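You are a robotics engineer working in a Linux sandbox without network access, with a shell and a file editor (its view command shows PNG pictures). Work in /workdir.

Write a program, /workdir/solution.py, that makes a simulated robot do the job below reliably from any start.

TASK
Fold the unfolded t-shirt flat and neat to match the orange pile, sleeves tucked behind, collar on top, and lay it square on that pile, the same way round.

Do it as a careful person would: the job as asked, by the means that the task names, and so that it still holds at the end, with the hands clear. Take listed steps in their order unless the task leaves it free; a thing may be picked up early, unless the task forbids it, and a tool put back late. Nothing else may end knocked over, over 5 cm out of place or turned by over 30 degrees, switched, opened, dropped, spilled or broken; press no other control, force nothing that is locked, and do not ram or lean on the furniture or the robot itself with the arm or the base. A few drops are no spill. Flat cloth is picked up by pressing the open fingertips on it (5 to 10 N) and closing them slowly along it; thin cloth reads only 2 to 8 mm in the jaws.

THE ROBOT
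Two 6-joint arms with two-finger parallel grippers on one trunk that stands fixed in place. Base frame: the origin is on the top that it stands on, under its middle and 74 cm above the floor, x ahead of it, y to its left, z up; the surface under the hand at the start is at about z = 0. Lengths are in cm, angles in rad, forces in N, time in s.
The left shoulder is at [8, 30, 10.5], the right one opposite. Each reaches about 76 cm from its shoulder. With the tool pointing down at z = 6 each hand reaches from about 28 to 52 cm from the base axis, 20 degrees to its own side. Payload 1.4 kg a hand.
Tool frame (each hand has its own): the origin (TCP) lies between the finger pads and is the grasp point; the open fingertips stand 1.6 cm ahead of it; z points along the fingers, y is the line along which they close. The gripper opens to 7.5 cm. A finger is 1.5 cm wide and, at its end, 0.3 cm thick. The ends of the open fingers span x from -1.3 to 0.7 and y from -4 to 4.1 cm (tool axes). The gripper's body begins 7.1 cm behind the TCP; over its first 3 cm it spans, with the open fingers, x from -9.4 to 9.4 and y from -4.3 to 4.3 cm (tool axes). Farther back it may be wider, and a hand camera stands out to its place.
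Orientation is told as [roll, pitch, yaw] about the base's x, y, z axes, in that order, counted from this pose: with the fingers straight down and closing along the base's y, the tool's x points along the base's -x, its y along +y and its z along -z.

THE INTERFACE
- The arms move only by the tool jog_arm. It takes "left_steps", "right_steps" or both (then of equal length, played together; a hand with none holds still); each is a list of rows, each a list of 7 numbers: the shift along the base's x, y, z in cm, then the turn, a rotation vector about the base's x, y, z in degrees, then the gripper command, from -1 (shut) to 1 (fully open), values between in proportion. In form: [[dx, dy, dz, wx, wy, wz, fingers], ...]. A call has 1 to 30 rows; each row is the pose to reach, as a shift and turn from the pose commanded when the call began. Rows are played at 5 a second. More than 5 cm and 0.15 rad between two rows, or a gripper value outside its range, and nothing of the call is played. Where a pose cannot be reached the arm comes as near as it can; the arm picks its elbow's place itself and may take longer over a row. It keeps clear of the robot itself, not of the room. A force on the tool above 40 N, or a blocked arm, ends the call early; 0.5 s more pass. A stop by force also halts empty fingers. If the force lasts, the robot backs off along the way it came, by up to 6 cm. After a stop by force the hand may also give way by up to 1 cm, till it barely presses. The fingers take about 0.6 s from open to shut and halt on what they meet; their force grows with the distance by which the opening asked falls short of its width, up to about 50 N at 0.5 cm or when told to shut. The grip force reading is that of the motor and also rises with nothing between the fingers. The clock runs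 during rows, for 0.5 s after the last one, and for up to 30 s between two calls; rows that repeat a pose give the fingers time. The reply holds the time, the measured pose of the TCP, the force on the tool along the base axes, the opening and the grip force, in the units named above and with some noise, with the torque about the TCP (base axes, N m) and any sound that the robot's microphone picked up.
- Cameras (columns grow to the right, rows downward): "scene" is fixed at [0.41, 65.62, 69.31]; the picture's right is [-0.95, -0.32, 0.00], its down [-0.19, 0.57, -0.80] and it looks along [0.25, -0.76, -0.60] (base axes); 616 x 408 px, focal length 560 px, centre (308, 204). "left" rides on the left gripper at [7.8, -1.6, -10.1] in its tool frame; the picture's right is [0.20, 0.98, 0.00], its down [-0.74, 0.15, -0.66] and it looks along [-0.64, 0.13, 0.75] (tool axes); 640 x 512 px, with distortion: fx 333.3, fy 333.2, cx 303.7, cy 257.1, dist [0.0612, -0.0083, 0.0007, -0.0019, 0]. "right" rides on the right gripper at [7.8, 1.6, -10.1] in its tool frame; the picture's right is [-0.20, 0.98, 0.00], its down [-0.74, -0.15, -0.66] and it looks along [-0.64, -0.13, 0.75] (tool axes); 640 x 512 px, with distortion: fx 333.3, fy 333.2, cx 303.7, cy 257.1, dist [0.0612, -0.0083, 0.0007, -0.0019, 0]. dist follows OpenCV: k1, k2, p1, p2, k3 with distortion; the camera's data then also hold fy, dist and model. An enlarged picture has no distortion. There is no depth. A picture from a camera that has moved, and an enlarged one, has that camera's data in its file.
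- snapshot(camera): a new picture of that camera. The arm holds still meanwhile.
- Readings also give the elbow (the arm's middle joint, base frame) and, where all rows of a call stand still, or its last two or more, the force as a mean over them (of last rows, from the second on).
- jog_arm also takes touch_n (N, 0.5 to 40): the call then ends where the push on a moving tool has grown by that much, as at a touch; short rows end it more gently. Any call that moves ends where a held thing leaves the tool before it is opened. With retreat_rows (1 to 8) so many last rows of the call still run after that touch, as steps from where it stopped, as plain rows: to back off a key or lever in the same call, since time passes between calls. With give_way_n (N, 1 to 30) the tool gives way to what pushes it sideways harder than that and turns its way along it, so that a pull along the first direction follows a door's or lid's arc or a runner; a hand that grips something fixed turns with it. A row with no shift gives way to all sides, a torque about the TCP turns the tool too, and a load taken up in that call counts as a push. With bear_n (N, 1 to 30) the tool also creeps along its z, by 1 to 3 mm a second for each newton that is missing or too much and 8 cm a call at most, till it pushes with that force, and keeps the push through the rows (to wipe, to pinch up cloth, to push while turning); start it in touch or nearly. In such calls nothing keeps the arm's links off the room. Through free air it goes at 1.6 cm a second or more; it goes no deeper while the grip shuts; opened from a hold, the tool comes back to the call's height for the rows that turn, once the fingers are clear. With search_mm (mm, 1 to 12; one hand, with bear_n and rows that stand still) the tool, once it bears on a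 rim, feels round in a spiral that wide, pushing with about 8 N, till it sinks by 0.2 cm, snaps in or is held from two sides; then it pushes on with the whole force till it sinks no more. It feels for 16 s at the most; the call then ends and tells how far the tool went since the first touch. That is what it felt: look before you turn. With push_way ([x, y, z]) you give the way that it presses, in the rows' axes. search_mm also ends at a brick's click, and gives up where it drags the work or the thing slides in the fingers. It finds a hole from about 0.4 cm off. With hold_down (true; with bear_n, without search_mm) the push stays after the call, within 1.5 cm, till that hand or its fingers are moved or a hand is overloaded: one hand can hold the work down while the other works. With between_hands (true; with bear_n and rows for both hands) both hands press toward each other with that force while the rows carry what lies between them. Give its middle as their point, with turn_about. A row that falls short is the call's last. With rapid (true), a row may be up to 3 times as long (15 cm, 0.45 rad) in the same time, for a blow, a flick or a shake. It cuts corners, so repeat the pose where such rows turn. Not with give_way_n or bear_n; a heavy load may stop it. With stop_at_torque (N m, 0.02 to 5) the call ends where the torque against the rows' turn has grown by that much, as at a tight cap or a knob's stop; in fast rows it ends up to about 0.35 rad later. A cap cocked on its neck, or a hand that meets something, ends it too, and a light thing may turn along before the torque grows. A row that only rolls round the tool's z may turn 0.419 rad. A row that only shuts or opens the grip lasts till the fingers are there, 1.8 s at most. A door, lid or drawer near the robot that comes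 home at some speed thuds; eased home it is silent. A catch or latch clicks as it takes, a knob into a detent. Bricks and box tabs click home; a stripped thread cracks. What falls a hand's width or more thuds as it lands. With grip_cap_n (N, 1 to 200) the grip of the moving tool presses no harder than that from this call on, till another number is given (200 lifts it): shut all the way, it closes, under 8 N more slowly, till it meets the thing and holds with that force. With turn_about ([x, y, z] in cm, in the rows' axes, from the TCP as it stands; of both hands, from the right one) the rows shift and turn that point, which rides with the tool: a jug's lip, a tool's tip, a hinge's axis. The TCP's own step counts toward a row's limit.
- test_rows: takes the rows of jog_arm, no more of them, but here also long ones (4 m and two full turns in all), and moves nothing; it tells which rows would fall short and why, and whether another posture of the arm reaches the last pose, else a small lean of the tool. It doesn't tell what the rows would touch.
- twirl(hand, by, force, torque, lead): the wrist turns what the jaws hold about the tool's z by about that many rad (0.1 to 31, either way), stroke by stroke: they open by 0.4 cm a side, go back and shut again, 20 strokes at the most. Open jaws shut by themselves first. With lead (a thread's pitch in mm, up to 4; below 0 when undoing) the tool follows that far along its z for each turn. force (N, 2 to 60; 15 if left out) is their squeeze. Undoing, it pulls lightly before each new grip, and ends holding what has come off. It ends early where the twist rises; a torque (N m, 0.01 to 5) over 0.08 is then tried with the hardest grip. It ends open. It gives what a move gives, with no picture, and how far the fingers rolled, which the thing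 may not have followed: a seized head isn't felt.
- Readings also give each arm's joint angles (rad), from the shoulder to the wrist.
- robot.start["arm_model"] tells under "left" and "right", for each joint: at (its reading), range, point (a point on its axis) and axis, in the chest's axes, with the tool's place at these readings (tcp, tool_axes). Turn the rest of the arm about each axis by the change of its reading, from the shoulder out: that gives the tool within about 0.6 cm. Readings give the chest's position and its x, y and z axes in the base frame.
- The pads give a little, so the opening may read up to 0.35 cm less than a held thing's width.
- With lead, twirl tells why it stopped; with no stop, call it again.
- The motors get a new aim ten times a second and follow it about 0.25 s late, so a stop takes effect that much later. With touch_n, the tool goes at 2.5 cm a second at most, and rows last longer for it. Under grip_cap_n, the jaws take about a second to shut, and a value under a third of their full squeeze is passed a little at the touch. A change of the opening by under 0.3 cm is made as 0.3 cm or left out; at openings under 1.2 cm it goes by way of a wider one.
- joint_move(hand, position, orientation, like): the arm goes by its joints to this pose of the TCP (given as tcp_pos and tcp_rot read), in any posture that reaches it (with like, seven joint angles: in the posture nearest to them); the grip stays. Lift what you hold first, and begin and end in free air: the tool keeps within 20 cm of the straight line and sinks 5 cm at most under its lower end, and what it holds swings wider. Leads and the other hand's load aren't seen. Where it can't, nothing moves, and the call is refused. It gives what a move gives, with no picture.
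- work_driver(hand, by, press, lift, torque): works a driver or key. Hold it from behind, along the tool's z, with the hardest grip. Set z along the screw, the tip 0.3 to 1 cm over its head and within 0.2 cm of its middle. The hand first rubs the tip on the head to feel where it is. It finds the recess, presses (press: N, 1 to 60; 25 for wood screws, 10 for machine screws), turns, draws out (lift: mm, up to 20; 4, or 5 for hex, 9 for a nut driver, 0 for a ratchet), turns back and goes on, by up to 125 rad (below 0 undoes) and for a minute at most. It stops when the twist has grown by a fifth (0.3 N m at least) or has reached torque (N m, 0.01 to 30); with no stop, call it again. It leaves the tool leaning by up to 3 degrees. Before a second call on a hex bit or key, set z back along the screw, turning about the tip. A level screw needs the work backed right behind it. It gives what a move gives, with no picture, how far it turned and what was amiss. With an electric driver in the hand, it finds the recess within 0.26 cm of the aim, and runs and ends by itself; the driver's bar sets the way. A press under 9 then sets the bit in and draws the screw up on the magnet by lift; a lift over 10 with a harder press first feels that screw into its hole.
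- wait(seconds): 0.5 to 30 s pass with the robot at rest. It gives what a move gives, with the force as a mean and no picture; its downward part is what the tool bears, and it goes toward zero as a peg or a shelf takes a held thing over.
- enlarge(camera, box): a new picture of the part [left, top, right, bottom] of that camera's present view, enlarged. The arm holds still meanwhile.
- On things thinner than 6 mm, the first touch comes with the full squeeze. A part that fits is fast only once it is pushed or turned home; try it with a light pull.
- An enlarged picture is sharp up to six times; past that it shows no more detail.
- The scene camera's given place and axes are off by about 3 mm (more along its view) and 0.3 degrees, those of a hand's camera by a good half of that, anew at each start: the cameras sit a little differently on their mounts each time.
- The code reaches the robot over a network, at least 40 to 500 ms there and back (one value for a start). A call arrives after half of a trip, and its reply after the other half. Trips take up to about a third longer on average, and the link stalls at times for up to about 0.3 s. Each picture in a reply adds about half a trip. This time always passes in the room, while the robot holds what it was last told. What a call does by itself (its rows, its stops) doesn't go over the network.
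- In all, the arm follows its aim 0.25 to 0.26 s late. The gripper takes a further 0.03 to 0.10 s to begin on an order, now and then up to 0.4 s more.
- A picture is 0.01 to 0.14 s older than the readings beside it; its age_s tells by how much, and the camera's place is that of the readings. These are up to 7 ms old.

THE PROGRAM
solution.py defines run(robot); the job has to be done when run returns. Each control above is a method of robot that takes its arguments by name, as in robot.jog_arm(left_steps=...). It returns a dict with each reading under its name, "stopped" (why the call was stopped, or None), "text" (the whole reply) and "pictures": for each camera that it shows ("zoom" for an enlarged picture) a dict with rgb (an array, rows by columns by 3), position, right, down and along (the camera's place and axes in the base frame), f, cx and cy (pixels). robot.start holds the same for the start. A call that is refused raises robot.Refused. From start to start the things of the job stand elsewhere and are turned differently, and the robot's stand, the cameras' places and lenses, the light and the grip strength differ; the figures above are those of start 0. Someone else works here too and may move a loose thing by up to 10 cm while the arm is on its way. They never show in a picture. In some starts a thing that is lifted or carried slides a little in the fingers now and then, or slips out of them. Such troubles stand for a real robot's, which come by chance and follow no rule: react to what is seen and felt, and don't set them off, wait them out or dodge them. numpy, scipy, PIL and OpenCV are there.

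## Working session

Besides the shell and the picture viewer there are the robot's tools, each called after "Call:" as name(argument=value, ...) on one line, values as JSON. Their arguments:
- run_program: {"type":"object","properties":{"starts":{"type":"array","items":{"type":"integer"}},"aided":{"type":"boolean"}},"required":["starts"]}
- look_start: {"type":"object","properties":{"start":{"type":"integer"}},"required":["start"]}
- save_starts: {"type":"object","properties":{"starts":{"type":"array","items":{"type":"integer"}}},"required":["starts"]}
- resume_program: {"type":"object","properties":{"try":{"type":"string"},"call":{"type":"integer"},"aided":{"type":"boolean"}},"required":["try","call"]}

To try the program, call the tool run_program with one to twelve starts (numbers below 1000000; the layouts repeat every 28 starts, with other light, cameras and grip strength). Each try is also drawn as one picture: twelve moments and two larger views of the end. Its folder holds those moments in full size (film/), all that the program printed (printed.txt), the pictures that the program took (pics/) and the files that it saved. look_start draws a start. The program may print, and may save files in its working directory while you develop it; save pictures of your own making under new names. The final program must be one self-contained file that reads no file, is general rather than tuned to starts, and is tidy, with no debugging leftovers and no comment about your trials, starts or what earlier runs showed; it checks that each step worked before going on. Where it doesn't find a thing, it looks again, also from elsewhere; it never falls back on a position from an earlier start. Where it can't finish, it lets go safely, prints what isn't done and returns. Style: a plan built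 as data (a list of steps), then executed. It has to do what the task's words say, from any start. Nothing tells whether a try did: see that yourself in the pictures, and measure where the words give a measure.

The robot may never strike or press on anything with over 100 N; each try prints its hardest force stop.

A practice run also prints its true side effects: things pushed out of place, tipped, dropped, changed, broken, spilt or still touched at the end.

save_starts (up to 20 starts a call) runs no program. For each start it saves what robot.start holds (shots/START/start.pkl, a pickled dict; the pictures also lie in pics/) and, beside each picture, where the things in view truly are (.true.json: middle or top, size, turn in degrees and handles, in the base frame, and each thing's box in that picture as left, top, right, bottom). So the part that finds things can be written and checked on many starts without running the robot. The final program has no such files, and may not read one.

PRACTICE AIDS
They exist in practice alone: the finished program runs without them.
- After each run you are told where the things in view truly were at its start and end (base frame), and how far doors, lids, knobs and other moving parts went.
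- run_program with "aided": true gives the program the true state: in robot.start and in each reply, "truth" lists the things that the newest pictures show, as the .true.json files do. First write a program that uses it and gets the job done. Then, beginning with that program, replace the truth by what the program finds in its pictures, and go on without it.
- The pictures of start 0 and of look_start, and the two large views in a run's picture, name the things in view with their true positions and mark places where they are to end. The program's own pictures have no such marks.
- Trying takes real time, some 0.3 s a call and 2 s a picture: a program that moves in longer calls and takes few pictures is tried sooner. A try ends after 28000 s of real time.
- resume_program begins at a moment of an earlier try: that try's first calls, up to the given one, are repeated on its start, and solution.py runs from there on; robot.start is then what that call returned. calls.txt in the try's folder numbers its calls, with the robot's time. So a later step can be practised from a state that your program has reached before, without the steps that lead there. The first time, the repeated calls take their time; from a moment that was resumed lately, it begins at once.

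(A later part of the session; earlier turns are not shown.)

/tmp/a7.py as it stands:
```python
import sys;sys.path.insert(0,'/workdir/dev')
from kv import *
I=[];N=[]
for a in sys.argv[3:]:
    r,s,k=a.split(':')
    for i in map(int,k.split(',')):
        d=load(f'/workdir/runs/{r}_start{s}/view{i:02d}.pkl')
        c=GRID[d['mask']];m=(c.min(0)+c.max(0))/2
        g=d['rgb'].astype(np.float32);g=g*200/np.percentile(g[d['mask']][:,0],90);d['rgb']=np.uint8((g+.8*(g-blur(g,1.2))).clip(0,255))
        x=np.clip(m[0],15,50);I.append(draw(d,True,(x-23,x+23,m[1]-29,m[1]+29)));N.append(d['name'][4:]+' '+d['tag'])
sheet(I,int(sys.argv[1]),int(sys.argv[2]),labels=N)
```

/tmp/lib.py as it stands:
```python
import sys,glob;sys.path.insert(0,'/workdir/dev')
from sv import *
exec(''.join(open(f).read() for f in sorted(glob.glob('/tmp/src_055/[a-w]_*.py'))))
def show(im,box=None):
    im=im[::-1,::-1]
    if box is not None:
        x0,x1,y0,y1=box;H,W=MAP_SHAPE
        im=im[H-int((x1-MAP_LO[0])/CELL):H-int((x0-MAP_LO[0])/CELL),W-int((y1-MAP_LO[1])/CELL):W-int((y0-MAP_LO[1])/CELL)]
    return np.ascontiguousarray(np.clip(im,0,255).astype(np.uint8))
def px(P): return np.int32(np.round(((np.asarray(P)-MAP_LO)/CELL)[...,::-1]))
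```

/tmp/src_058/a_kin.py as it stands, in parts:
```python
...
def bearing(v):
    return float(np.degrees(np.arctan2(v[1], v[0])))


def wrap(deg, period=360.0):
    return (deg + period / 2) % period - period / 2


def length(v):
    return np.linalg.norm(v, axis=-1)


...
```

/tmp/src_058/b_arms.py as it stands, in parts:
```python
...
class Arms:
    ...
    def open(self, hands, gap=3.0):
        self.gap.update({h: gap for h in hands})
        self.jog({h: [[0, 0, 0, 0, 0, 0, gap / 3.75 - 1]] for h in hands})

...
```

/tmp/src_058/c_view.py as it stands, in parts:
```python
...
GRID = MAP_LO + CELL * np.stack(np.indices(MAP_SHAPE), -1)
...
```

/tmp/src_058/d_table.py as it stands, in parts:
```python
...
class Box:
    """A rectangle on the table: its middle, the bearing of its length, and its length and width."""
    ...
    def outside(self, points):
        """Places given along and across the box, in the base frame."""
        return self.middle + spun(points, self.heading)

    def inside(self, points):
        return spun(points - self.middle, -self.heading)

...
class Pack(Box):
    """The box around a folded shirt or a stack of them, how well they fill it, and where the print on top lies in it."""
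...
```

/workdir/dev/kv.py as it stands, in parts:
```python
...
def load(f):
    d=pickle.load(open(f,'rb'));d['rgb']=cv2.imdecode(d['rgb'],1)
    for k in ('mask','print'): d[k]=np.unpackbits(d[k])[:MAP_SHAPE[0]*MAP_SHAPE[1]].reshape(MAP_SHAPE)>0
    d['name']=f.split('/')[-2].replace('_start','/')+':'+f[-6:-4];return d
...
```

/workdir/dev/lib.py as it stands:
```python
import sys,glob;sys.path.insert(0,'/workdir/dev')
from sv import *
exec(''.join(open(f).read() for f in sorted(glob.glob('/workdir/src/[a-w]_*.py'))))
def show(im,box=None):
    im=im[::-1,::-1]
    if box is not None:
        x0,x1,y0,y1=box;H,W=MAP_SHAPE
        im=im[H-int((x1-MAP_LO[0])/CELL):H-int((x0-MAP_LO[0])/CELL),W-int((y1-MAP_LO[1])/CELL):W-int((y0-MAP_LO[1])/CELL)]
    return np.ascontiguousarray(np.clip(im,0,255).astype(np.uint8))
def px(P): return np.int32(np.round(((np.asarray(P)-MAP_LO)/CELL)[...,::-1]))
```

View /tmp/m.png

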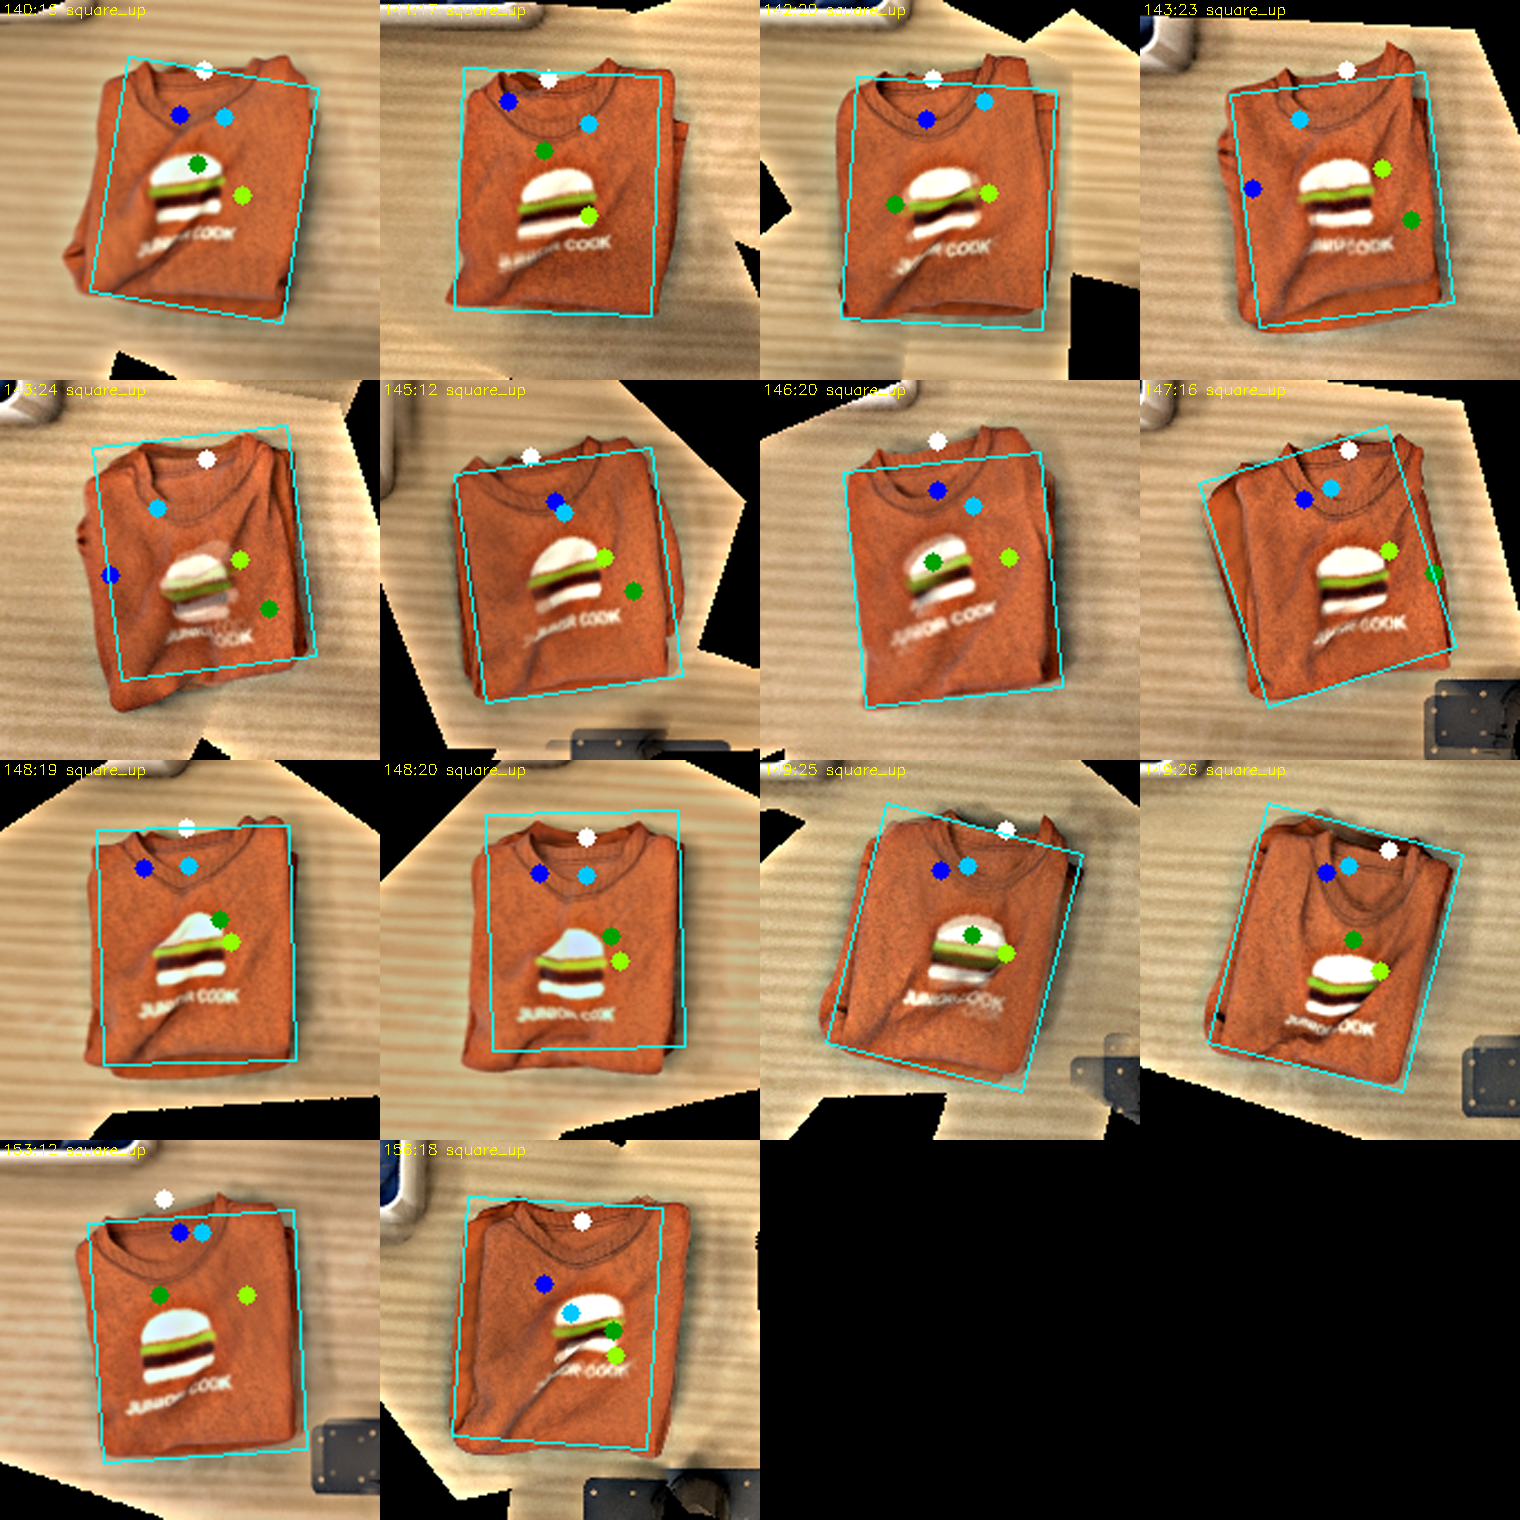

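```bash
cd /workdir && cat /tmp/c3.py dev/kv.py; python - <<'E'
import sys;sys.path.insert(0,'/workdir/dev')
from kv import *
d=load('/workdir/runs/058_start143/view23.pkl')
for k,t in d['truth'].items():
    if 't-shirt' in k: print(k,t)
d=load('/workdir/runs/058_start143/view22.pkl')
print(d['tag'],d['truth']['orange t-shirt'])
E
grep -h "KEEP.*check_pack" runs/058*/log.txt | sed -E "s/.*'lies_open'/lo/"; ls runs/058_start143 runs/058_start143/film | head -60
```

```text
import sys,glob;sys.path.insert(0,'/workdir/dev')
from kv import *
for R in sys.argv[1:]:
  for f in sorted(glob.glob(f'/workdir/runs/{R}*/view*.pkl')):
    d=load(f)
    if d['tag'] in('square_up','check_stack'):
        t=d['truth']['orange t-shirt'];P=d['lines'][0][0];b=Box(P[:4].mean(0),bearing(P[0]-P[3]),(0,0));p=d['truth'].get('folded orange t-shirt')
        C=b.inside(np.array(t['corners'])[:,:2]);C=C[np.argsort([wrap(bearing(c)-0) for c in C])]
        side=lambda a,c:bearing(C[c]-C[a])
        rot=[wrap(side(0,1)),wrap(side(3,2)),wrap(side(0,3)-90),wrap(side(1,2)-90)]
        print(d['name'],'corners',C.round(1).tolist(),'rot',np.round(rot).astype(int),'ctr',b.inside(np.array(t['centre'][:2])).round(1),t['centre'][2],t['top_z'],'neck',b.inside(np.array(t['neck'][:2])).round(1),t['neck'][2],'pile',b.inside(np.array(p['centre'][:2])).round(1),p['centre'][2],round(wrap(p['yaw']+90-b.heading)))
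# sheet of kept views: kv.py run [cols] [width] [filter]
import sys;sys.path.insert(0,'/workdir/dev')
from lib import *
def load(f):
    d=pickle.load(open(f,'rb'));d['rgb']=cv2.imdecode(d['rgb'],1)
    for k in ('mask','print'): d[k]=np.unpackbits(d[k])[:MAP_SHAPE[0]*MAP_SHAPE[1]].reshape(MAP_SHAPE)>0
    d['name']=f.split('/')[-2].replace('_start','/')+':'+f[-6:-4];return d
def draw(d,marks=True,box=None):
    im=d['rgb'].copy();t=d['truth'].get('orange t-shirt')
    if marks and t:
        for k,c in enumerate(t['own_corners']): cv2.circle(im,tuple(px(c[:2])),4,[(0,0,255),(0,200,255),(0,160,0),(150,255,0)][k],-1)
        cv2.circle(im,tuple(px(t['neck'][:2])),4,(255,255,255),-1)
    for P,c in d.get('lines',[]): cv2.polylines(im,[px(P)],False,c)
    if box is None:
        m=(GRID[d['mask']].min(0)+GRID[d['mask']].max(0))/2;x=np.clip(m[0],19,47);box=(x-26.5,x+26.5,m[1]-31,m[1]+31)
    return show(im,box)
if __name__=='__main__':
    F=sorted(f for r in sys.argv[1].split(',') for f in glob.glob(f'/workdir/runs/{r}*/view*.pkl'));D=[load(f) for f in F]
    if len(sys.argv)>4: D=[d for d in D if any(k in d['tag'] for k in sys.argv[4].split(','))]
    sheet([draw(d) for d in D],int(sys.argv[2]),int(sys.argv[3]),labels=[d['name'][4:]+' '+d['tag'] for d in D])
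orange t-shirt {'name': 'orange t-shirt', 'centre': [22.6, 61.5, 5.7], 'corners': [[11.2, 69.0, 6.0], [15.6, 52.4, 4.7], [35.1, 54.4, 5.8], [31.1, 70.5, 5.7]], 'top_z': 8.6, 'own_corners': [[23.4, 69.3, 6.5], [29.6, 65.0, 5.1], [20.6, 55.0, 6.1], [25.2, 57.7, 6.8]], 'lies_open': 0.25, 'neck': [34.0, 60.8, 4.4]}
folded orange t-shirt {'name': 'folded orange t-shirt', 'centre': [23.4, 62.0, 1.0], 'size': [18.9, 22.9, 2.1], 'yaw': -86.0, 'tilt': 0, 'foot_top_z': [-0.2, 2.2]}
check_pack {'name': 'orange t-shirt', 'centre': [49.6, 27.2, 1.5], 'corners': [[38.7, 21.8, 1.2], [58.4, 15.7, 2.9], [62.3, 28.5, 2.8], [44.8, 39.6, 1.2]], 'top_z': 4.6, 'own_corners': [[54.6, 34.2, 2.7], [56.7, 26.9, 0.9], [44.8, 22.6, 2.4], [49.4, 23.0, 2.5]], 'lies_open': 0.27, 'neck': [59.4, 20.7, 1.1]}
lo: 0.26, 'top_z': 5.6}
lo: 0.27, 'top_z': 4.1}
lo: 0.27, 'top_z': 4.2}
lo: 0.27, 'top_z': 4.6}
lo: 0.27, 'top_z': 4.2}
lo: 0.24, 'top_z': 4.9}
lo: 0.24, 'top_z': 5.1}
lo: 0.26, 'top_z': 4.1}
lo: 0.25, 'top_z': 5.2}
lo: 0.27, 'top_z': 4.5}
lo: 0.27, 'top_z': 5.3}
runs/058_start143:
calls.txt
film
film.png
log.txt
pics
printed.txt
solution.py
state.pkl
survey.pkl
view01.pkl
view02.pkl
view03.pkl
view04.pkl
view05.pkl
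view06.pkl
view07.pkl
view08.pkl
view09.pkl
view10.pkl
view11.pkl
view12.pkl
view13.pkl
view14.pkl
view15.pkl
view16.pkl
view17.pkl
view18.pkl
view19.pkl
view20.pkl
view21.pkl
view22.pkl
view23.pkl
view24.pkl

runs/058_start143/film:
00_0s.png
01_42s.png
02_64s.png
03_123s.png
04_161s.png
05_237s.png
06_300s.png
07_422s.png
08_527s.png
09_729s.png
10_861s.png
11_1006s.png
```

```bash
cd /workdir && ls runs/058_start153/pics | tail -5; ls runs/058_start153/; python -c "
from PIL import Image
im=Image.open('runs/058_start153/film.png');print(im.size)
im=Image.open('runs/058_start153/film/'+sorted(__import__('os').listdir('runs/058_start153/film'))[-1]);print(im.size)"
```

```text
203_left.png
212_left.json
212_left.png
214_left.json
214_left.png
calls.txt
film
film.png
log.txt
pics
printed.txt
solution.py
state.pkl
survey.pkl
view01.pkl
view02.pkl
view03.pkl
view04.pkl
view05.pkl
view06.pkl
view07.pkl
view08.pkl
view09.pkl
view10.pkl
view11.pkl
view12.pkl
(1280, 1000)
(640, 400)
```

View /workdir/runs/058_start153/film.png

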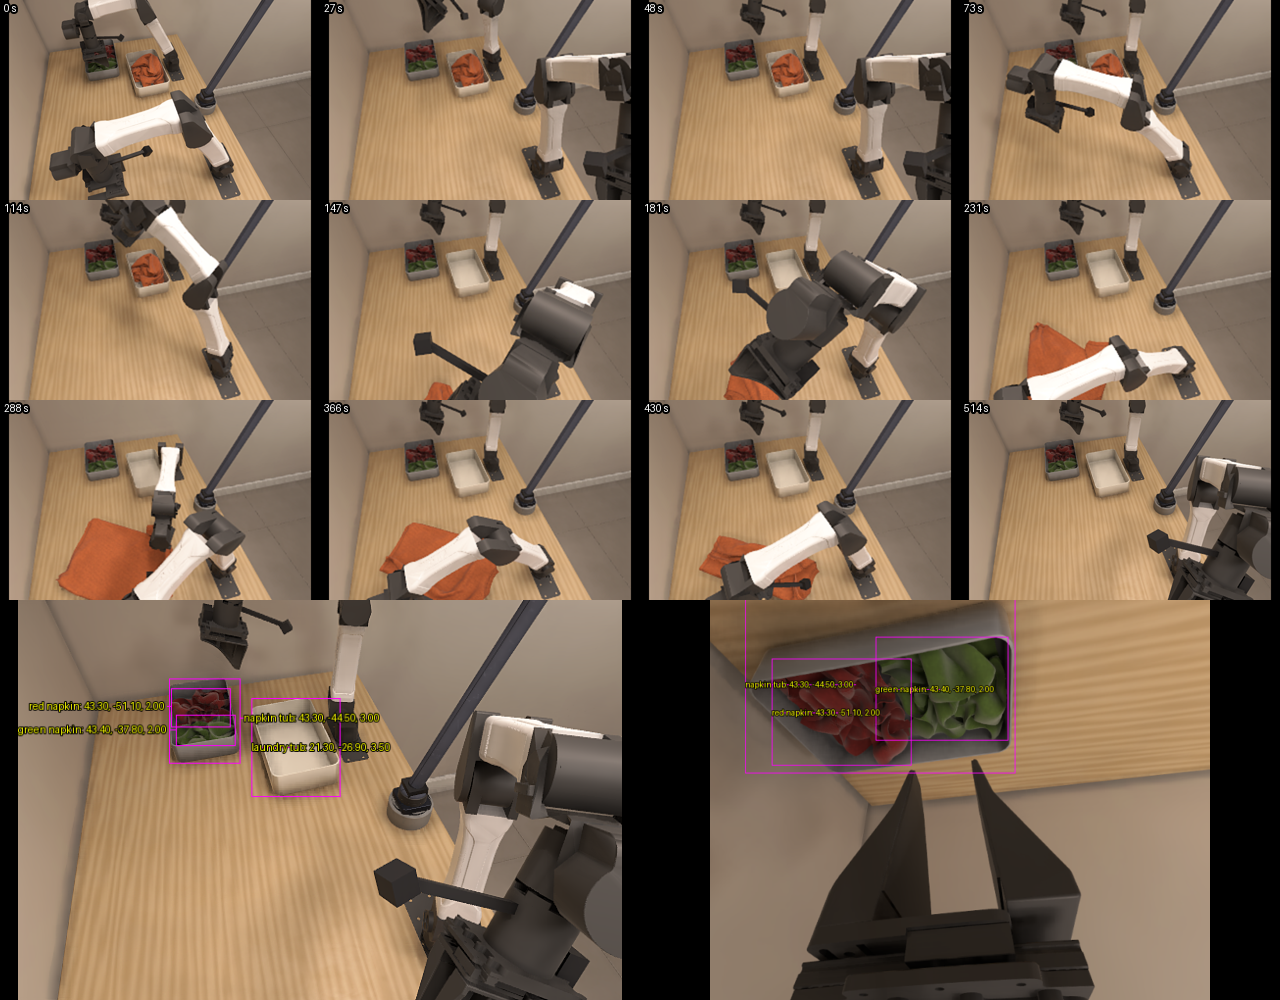

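```bash
cd /workdir && python - <<'E'
import glob,cv2,numpy as np
I=[]
for s in (142,145,146,149,153,156):
    f=sorted(glob.glob(f'runs/058_start{s}/pics/*_left.png'))[-1]
    im=cv2.imread(f)[::-1,::-1].copy();cv2.putText(im,str(s),(5,20),0,0.7,(0,255,255),2);I.append(cv2.resize(im,(480,384),interpolation=cv2.INTER_AREA))
cv2.imwrite('/tmp/m.png',np.vstack([np.hstack(I[:3]),np.hstack(I[3:])]))
E
```

```text
(no output)
```

View /tmp/m.png

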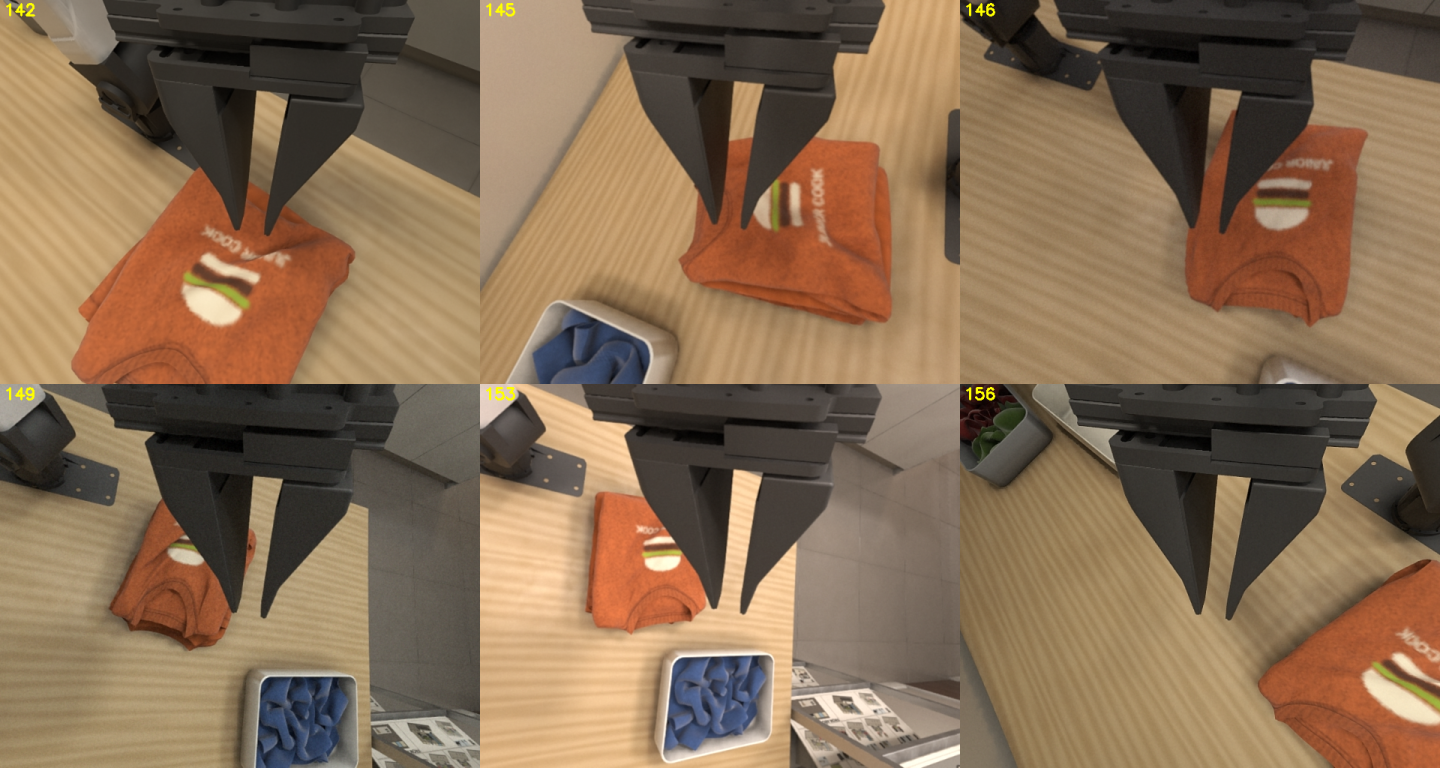

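```bash
cd /workdir && cat > /tmp/c5.py <<'E'
import sys,glob,re;sys.path.insert(0,'/workdir/dev')
from kv import *
class V:pass
def pk(d,toward):
    v=V();v.print=d['print'];return Pack(v,d['mask'],toward)
rows=[]
for R in sys.argv[1:]:
  for r in sorted(glob.glob(f'/workdir/runs/{R}_start*')):
    pack=None
    for f in sorted(glob.glob(r+'/view*.pkl')):
        d=load(f)
        if d['tag']=='check_pack':
            P=d['lines'][0][0]
            try: pack=pk(d,bearing(P[0]-P[3]))
            except Trouble: pack=None
        if d['tag'] in('square_up',) and pack:
            t=d['truth']['orange t-shirt'];P=d['lines'][0][0];pile=Box(P[:4].mean(0),bearing(P[0]-P[3]),(length(P[0]-P[3]),length(P[0]-P[1])));p=d['truth'].get('folded orange t-shirt')
            top=Box(p['centre'][:2],p['yaw']+90,(22.9,18.9))
            if p['centre'][2]<2: top.heading+=3;top.middle=top.outside((-1.2,-0.3))
            C=top.inside(np.array(t['corners'])[:,:2]);C=C[np.argsort([wrap(bearing(c)-0) for c in C])];N=top.inside(np.array(t['neck'][:2]))
            side=lambda a,c:bearing(C[c]-C[a]);rot=np.mean([wrap(side(0,1)),wrap(side(3,2))]);rot2=np.mean([wrap(side(0,3)-90),wrap(side(1,2)-90)])
            A=np.r_[C,[N]];e=np.r_[-A.min(0),A.max(0)]-np.tile(top.size/2,2)
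            mid=np.array([-(C[0,0]+C[3,0])/2,-(C[0,1]+C[1,1])/2,max((C[1,0]+C[2,0])/2,N[0]),(C[2,1]+C[3,1])/2])-np.tile(top.size/2,2)
            b=pk(d,pile.heading);E=pile.inside(b.edge)
            o=np.r_[-E.min(0),E.max(0)]-np.tile(pile.size/2,2);o2=np.r_[-np.percentile(E,6,axis=0),np.percentile(E,94,axis=0)]-np.tile(pile.size/2,2)
            pr=pile.inside(GRID[d['print']&d['mask']]).mean(0)
            F=lambda v:' '.join(f'{x:5.1f}' for x in np.atleast_1d(v))
            print(d['name'][2:],'T',F(e),'|',F(mid),'| r',f'{rot:3.0f}{rot2:4.0f}','|| max',F(o),'| pc',F(o2),'| bare',F([b.fold_end-pack.fold_end,b.size[1]-pack.size[1]]),'| pr',F(pr),'d',F(pr-pack.emblem),f'h{wrap(b.heading-pile.heading):3.0f}')
E
echo "T: true back,right,front,left overhang (bounding | mid-edge) vs top pile shirt"; python /tmp/c5.py 057 058
```

```text
T: true back,right,front,left overhang (bounding | mid-edge) vs top pile shirt
7/112:16 T  -0.2  -0.4   1.3   0.8 |  -1.6  -2.8  -0.5   0.5 | r   7  11 || max   0.5  -0.2   2.5   2.4 | pc   0.3  -0.5   1.3   2.0 | bare   0.9  -0.0 | pr   0.8   0.6 d   1.0   2.2 h  6
7/114:23 T  -2.0  -0.4   1.4   0.9 |  -2.9  -1.4  -0.0   0.2 | r   5   9 || max   2.0   0.1   2.0   2.3 | pc   1.9  -0.1   0.8   1.5 | bare   2.7   0.8 | pr  -0.6  -0.4 d   0.5   1.4 h  4
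7/114:24 T   0.4  -1.1  -2.6  -0.3 |   0.2  -1.2  -2.9  -0.4 | r   0   3 || max   2.4   0.3   0.0   1.7 | pc   1.9   0.1  -0.5   1.5 | bare  -0.7   1.0 | pr  -3.9  -0.8 d  -2.8   1.0 h  3
7/119:16 T   0.5   0.6  -2.1  -1.5 |   0.5   0.0  -2.1  -2.2 | r  -3   1 || max   1.7   1.3   0.3   0.9 | pc   1.1   1.1  -0.2   0.7 | bare   0.1   0.7 | pr  -2.2  -0.4 d  -1.2   0.2 h -2
7/133:11 T   0.2  -2.3  -0.6   0.8 |  -1.1  -2.9  -1.2   0.2 | r   4  11 || max   1.1  -0.3   1.2   2.5 | pc   0.7  -0.7   0.2   2.0 | bare   1.1   0.5 | pr  -2.0   0.7 d  -0.1   1.6 h  4
7/133:25 T  -0.1  -1.2   0.6   1.6 |  -1.2  -3.2  -0.9   0.6 | r   8  11 || max   1.2   0.1   1.9   1.7 | pc   0.5  -0.1   1.0   1.1 | bare   0.4   0.7 | pr  -1.6   0.9 d  -0.2   1.8 h  6
7/134:16 T  -0.1  -1.5  -0.6  -0.6 |  -0.9  -1.5  -0.9  -1.1 | r   1   7 || max   1.3  -0.1   1.1   0.6 | pc   0.7  -0.4   0.3   0.4 | bare   1.1   0.4 | pr  -1.4  -0.4 d  -0.2   1.4 h  3
7/137:11 T  -0.4  -2.0   0.3   0.6 |  -1.3  -3.0  -1.6   0.2 | r   4  11 || max   0.4   0.1   2.3   2.2 | pc   0.2   0.0   1.6   1.9 | bare  -0.0   1.4 | pr  -1.2   1.8 d  -0.1   1.7 h  2
7/138:16 T   0.8  -0.3   0.7   1.1 |  -0.5  -2.2  -1.3   0.5 | r   7  11 || max   0.5   1.3   2.2   2.2 | pc   0.3   0.5   1.1   1.8 | bare   0.0   0.8 | pr  -0.2   0.0 d   0.5   1.5 h  5
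7/139:11 T  -0.2  -1.0   0.6  -0.2 |  -1.2  -1.7  -0.7  -0.7 | r   3   9 || max   0.5   0.1   2.5   1.5 | pc   0.1  -0.1   0.8   1.3 | bare   1.1  -0.4 | pr  -0.7   0.1 d   0.7   1.9 h  1
8/140:16 T  -1.6  -1.9   0.2   0.6 |  -2.3  -2.1  -0.7   0.6 | r   1   8 || max   0.6  -0.1   2.2   2.8 | pc   0.4  -0.3   1.0   1.9 | bare   1.2  -0.0 | pr  -0.7   1.6 d   0.2   2.0 h -2
8/141:17 T  -1.5   0.4  -0.3  -0.2 |  -1.5   0.3  -1.4  -0.9 | r  -2   3 || max  -0.2   2.6   1.2   0.7 | pc  -0.4   2.1   0.5  -0.0 | bare  -0.3   0.9 | pr  -1.3   0.1 d   0.0   0.6 h -1
8/142:20 T  -0.8  -0.4   1.5   0.7 |  -2.1  -1.9  -0.0  -0.2 | r   7  12 || max   0.1   0.6   2.7   1.6 | pc  -0.4   0.5   1.8   1.3 | bare   0.6   0.9 | pr  -0.4   0.6 d   0.9   0.5 h  6
8/143:23 T  -1.4  -0.8   0.4  -0.7 |  -2.6  -1.0   0.1  -1.2 | r  -2   7 || max   1.0  -0.7   2.7   1.7 | pc   0.9  -1.0   1.4   1.4 | bare   2.8  -0.6 | pr   0.1   0.2 d   1.9   1.8 h -0
8/143:24 T   1.9  -1.6  -2.9  -0.9 |   0.7  -1.7  -2.9  -1.0 | r   0   7 || max   2.0  -0.5  -0.1   2.3 | pc   1.4  -0.9  -0.6   1.8 | bare   0.1  -0.3 | pr  -3.3   0.8 d  -1.5   2.4 h -2
8/145:12 T  -1.0  -0.4   0.6  -0.7 |  -1.4  -1.4  -0.8  -1.0 | r   4   7 || max   0.2   1.3   1.6   1.5 | pc   0.0   1.1   1.1   1.2 | bare   0.6   1.9 | pr  -0.1  -0.1 d   0.8   0.3 h -1
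8/146:20 T  -0.5  -1.4   0.5  -1.1 |  -0.8  -1.8  -0.2  -1.3 | r   0   5 || max   0.3   0.3   2.7   0.1 | pc   0.1  -0.4   2.0  -0.2 | bare  -0.4   0.1 | pr  -0.3   1.1 d  -0.5   1.2 h  2
8/147:16 T   0.7   2.3  -2.2   0.0 |  -0.9   0.5  -2.2  -2.4 | r -13  -9 || max   1.5   2.4   0.8   1.2 | pc   0.5   1.4   0.2   0.5 | bare   0.2   1.4 | pr  -2.3  -1.7 d  -1.0  -0.2 h -6
8/148:19 T  -1.8  -1.0  -0.6   0.3 |  -1.9  -1.2  -1.3  -0.4 | r  -3   3 || max   1.4  -0.1   0.9   1.5 | pc   1.3  -0.4  -0.0   1.0 | bare   1.6  -1.1 | pr  -1.3   0.5 d  -0.2   2.0 h -2
8/148:20 T   0.6   0.9  -2.7   0.1 |  -0.3  -0.4  -2.7  -1.4 | r  -8  -4 || max   2.3  -0.7  -0.7   2.6 | pc   1.8  -1.0  -1.4   1.9 | bare  -0.5  -1.3 | pr  -3.8   1.4 d  -2.7   2.8 h -4
8/149:25 T  -1.2  -0.9   1.3  -1.1 |  -1.8  -2.3  -0.1  -1.5 | r   2   8 || max   0.6  -0.0   2.2   1.3 | pc   0.5  -0.2   0.5   0.9 | bare   2.0   0.6 | pr  -0.6  -1.1 d   0.7   0.6 h -1
8/149:26 T  -0.5  -1.1  -1.7  -0.4 |  -1.0  -1.3  -2.2  -0.9 | r   2   7 || max   0.7  -0.3   0.4   1.0 | pc   0.4  -0.5  -0.2   0.5 | bare  -1.0  -0.0 | pr  -3.5  -1.4 d  -2.3   0.3 h -0
8/153:12 T  -1.9  -1.8  -0.4   0.4 |  -1.9  -1.9  -0.4   0.0 | r   1   4 || max  -0.2  -0.0   1.7   1.3 | pc  -0.4  -0.2   0.9   0.8 | bare  -0.0   1.5 | pr  -1.2   2.1 d   0.2   1.5 h  3
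8/156:18 T  -0.2   0.9  -0.6  -0.4 |  -0.4   0.4  -0.8  -2.6 | r  -7   1 || max   1.5   2.3   0.8   0.5 | pc   1.0   2.1   0.4   0.3 | bare   1.0   2.3 | pr  -0.5  -2.8 d  -0.3  -0.3 h -1
```

```bash
cd /workdir && cat > /tmp/c6.py <<'E'
import sys,glob,re;sys.path.insert(0,'/workdir/dev')
from kv import *
class V:pass
def pk(d,toward):
    v=V();v.print=d['print'];return Pack(v,d['mask'],toward)
D=[]
for R,(gx,gy,bend) in {'057':(1.2,0,(15,-8.5)),'058':(2.0,.2,(13.7,-10))}.items():
  for r in sorted(glob.glob(f'/workdir/runs/{R}_start*')):
    pack=None
    for f in sorted(glob.glob(r+'/view*.pkl')):
        d=load(f)
        if d['tag']=='check_pack':
            P=d['lines'][0][0];pack=pk(d,bearing(P[0]-P[3]));tp=d['truth']['orange t-shirt']
        if d['tag']=='square_up' and pack:
            t=d['truth']['orange t-shirt'];P=d['lines'][0][0];pile=Box(P[:4].mean(0),bearing(P[0]-P[3]),(length(P[0]-P[3]),length(P[0]-P[1])))
            def rots(t,b):
                C=b.inside(np.array(t['corners'])[:,:2]);C=C[np.argsort([wrap(bearing(c)-0) for c in C])];side=lambda a,c:bearing(C[c]-C[a])
                return np.mean([wrap(side(0,1)),wrap(side(3,2)),wrap(side(0,3)-90),wrap(side(1,2)-90)])
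            p=d['truth']['folded orange t-shirt'];herr=wrap(p['yaw']+90+3*(p['centre'][2]<2)-pile.heading)
            corner=(pack.size/2-2.3)*[-1,1]
            D.append(dict(n=d['name'],start=pile.inside(pack.outside(corner)),goal=np.array([gx-pile.size[0]/2,corner[1]+gy]),bend=np.array(bend),h0=wrap(pack.heading-pile.heading),corner=corner,rot=rots(t,pile),rot0=rots(tp,pack),herr=herr,R=R))
            pack=None
pickle.dump(D,open('/tmp/c6.pkl','wb'))
def trail(pts,h0,corner,d):
    a=h0+bearing(-corner)
    for p,q in zip(pts,pts[1:]): a+=np.degrees(length(q-p)/d*np.sin(np.radians(bearing(p-q)-a)))
    return a-bearing(-corner)
t=np.linspace(0,1,200)[:,None]
for d in (8,12,16,22,30):
    x=np.array([trail((1-t)**3*e['start']+3*t*(1-t)*e['bend']+t**3*e['goal'],e['h0'],e['corner'],d) for e in D]);y=np.array([e['rot'] for e in D])
    for nm,A in (('x',np.c_[x,np.ones(len(x))]),('x,rot0',np.c_[x,[e['rot0'] for e in D],np.ones(len(x))]),('x,run',np.c_[x,[e['R']=='058' for e in D],np.ones(len(x))])):
        c=np.linalg.lstsq(A,y,rcond=None)[0];print(d,nm,c.round(2),'res',(y-A@c).std().round(1),'of',y.std().round(1))
    if d==16:
        for e,a in zip(D,x): print(e['n'],e['start'].round(0),round(e['h0']),'model',round(a,1),'rot',round(e['rot'],1),'rot0',round(e['rot0'],1),'herr',round(e['herr'],1))
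E
python /tmp/c6.py
```

```text
8 x [0.99 0.26] res 4.1 of 5.1
8 x,rot0 [1.17 0.52 0.07] res 3.8 of 5.1
8 x,run [ 0.93 -0.42  0.72] res 4.1 of 5.1
12 x [0.99 2.25] res 3.6 of 5.1
12 x,rot0 [1.07 0.41 2.51] res 3.4 of 5.1
12 x,run [ 0.93 -0.67  2.73] res 3.6 of 5.1
16 x [0.83 4.32] res 3.4 of 5.1
16 x,rot0 [0.87 0.32 4.66] res 3.3 of 5.1
16 x,run [ 0.73 -1.81  5.3 ] res 3.3 of 5.1
057/112:16 [ 34. -26.] 9 model 6.7 rot 9.6 rot0 -0.1 herr 0.4
057/114:23 [ 28. -27.] -31 model 3.8 rot 6.9 rot0 -3.6 herr -0.1
057/119:16 [ 11. -33.] -49 model -5.0 rot -2.3 rot0 -3.3 herr -1.2
057/133:11 [ 30. -24.] -11 model 6.8 rot 8.7 rot0 0.6 herr 1.3
057/133:25 [ 30. -25.] 1 model 5.6 rot 10.9 rot0 -2.5 herr 1.1
057/134:16 [ 27. -37.] -20 model 1.7 rot 5.0 rot0 -5.5 herr 0.9
057/137:11 [ 27. -44.] -4 model -0.9 rot 8.8 rot0 -2.2 herr 1.2
057/138:16 [ 25. -28.] -39 model 0.7 rot 9.6 rot0 2.4 herr 0.5
057/139:11 [ 26. -37.] -11 model 2.5 rot 6.5 rot0 -3.7 herr 0.5
058/140:16 [ 33. -26.] 2 model 4.7 rot 5.2 rot0 -2.2 herr 0.9
058/141:17 [ 27. -31.] -6 model -1.1 rot 0.8 rot0 3.8 herr 0.3
058/142:20 [ 30. -24.] -31 model 1.9 rot 9.8 rot0 0.1 herr 0.5
058/143:23 [ 20. -27.] -25 model -3.0 rot 2.7 rot0 -3.4 herr -0.0
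058/145:12 [ 15. -27.] -49 model -8.4 rot 1.4 rot0 6.0 herr -3.6
058/146:20 [ 24. -43.] -13 model -5.9 rot 2.3 rot0 -2.6 herr -0.5
058/147:16 [ 14. -32.] -42 model -6.0 rot -10.7 rot0 -4.4 herr 0.5
058/148:19 [ 28. -41.] -3 model -0.8 rot 1.9 rot0 -5.9 herr 1.6
058/149:25 [ 31. -19.] -11 model 4.2 rot 5.6 rot0 2.3 herr 0.3
058/153:12 [ 24. -28.] -30 model -4.3 rot 3.2 rot0 0.1 herr 0.3
058/156:18 [ 17. -29.] -23 model -6.3 rot -2.2 rot0 3.3 herr 0.7
22 x [0.64 6.1 ] res 3.5 of 5.1
22 x,rot0 [0.65 0.25 6.4 ] res 3.4 of 5.1
22 x,run [ 0.55 -2.83  7.39] res 3.2 of 5.1
30 x [0.49 7.09] res 3.6 of 5.1
30 x,rot0 [0.5  0.22 7.37] res 3.6 of 5.1
30 x,run [ 0.43 -3.49  8.62] res 3.2 of 5.1
```

```bash
cd /workdir && python - <<'E'
import sys;sys.path.insert(0,'/workdir/dev')
from kv import *
D=pickle.load(open('/tmp/c6.pkl','rb'))
def trail(pts,h0,corner,d=14):
    a=h0+bearing(-corner)
    for p,q in zip(pts,pts[1:]): a+=np.degrees(length(q-p)/d*np.sin(np.radians(bearing(p-q)-a)))
    return a-bearing(-corner)
t=np.linspace(0,1,200)[:,None]
x=np.array([trail((1-t)**3*e['start']+3*t*(1-t)*e['bend']+t**3*e['goal'],e['h0'],e['corner']) for e in D]);y=np.array([e['rot'] for e in D])
c=np.polyfit(x,y,1);print(c)
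X=[];Y=[]
for e in D:
    g=e['goal'].copy();g[0]=-8.9
    ys=np.arange(-20,5,.25);m=[trail((1-t)**3*e['start']+3*t*(1-t)*np.array([13.7,b])+t**3*g,e['h0'],e['corner']) for b in ys]
    b=np.interp((2-c[1])/c[0],m,ys);X.append([bearing(e['start']),1]);Y.append(b);print(e['n'],e['start'].round(),round(bearing(e['start'])),round(b,1),e['corner'].round(1))
k=np.linalg.lstsq(np.array(X),Y,rcond=None)[0];print(k,(Y-np.array(X)@k).std())
X=np.array([[*e['start'],1] for e in D]);k=np.linalg.lstsq(X,Y,rcond=None)[0];print(k,(Y-X@k).std())
for nm,A in (('bearing',np.array([[bearing(e['start']),e['R']=='058',1] for e in D])),('xy',np.array([[*e['start'],e['R']=='058',1] for e in D]))):
    k=np.linalg.lstsq(A,y,rcond=None)[0];print(nm,k.round(2),(y-A@k).std())
E
```

```text
[0.91346813 3.37401891]
057/112:16 [ 34. -26.] -37 -15.0 [-8.3  7.3]
057/114:23 [ 28. -27.] -43 -12.9 [-7.9  6.8]
057/119:16 [ 11. -33.] -71 -5.6 [-8.   6.9]
057/133:11 [ 30. -24.] -38 -15.5 [-7.7  6.9]
057/133:25 [ 30. -25.] -40 -14.1 [-7.9  6.7]
057/134:16 [ 27. -37.] -54 -11.1 [-7.5  6.3]
057/137:11 [ 27. -44.] -58 -8.4 [-8.3  6.6]
057/138:16 [ 25. -28.] -49 -10.3 [-8.6  7.1]
057/139:11 [ 26. -37.] -55 -11.8 [-7.9  7.1]
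058/140:16 [ 33. -26.] -38 -16.4 [-7.6  7.1]
058/141:17 [ 27. -31.] -48 -11.1 [-8.4  7. ]
058/142:20 [ 30. -24.] -39 -14.1 [-8.   7.2]
058/143:23 [ 20. -27.] -54 -10.3 [-8.1  7. ]
058/145:12 [ 15. -27.] -61 -6.0 [-8.2  6.7]
058/146:20 [ 24. -43.] -61 -7.3 [-8.1  6.3]
058/147:16 [ 14. -32.] -67 -8.1 [-7.4  6.7]
058/148:19 [ 28. -41.] -55 -12.0 [-7.8  7.1]
058/149:25 [ 31. -19.] -31 -15.4 [-7.9  6.6]
058/153:12 [ 24. -28.] -50 -8.6 [-8.4  6.4]
058/156:18 [ 17. -29.] -60 -6.8 [-8.3  6.5]
[ -0.28009552 -25.18903669] 1.348480730750961
[-0.41607764 -0.16715261 -5.69252912] 1.1660868509939946
bearing [ 0.32 -4.67 23.  ] 2.781650357746985
xy [ 0.53  0.1  -3.99 -3.92] 2.6377333991052523
```

```bash
cd /workdir && python /tmp/a7.py 5 300 058:140:3,4,5,6 058:141:4,5,6,7 058:142:5,6 058:145:5,6 058:144:13,14,15,16 058:146:6,7 058:148:5,6,7,8,9 058:156:4,5,6,7,8 058:146:11,12
```

```text
(no output)
```

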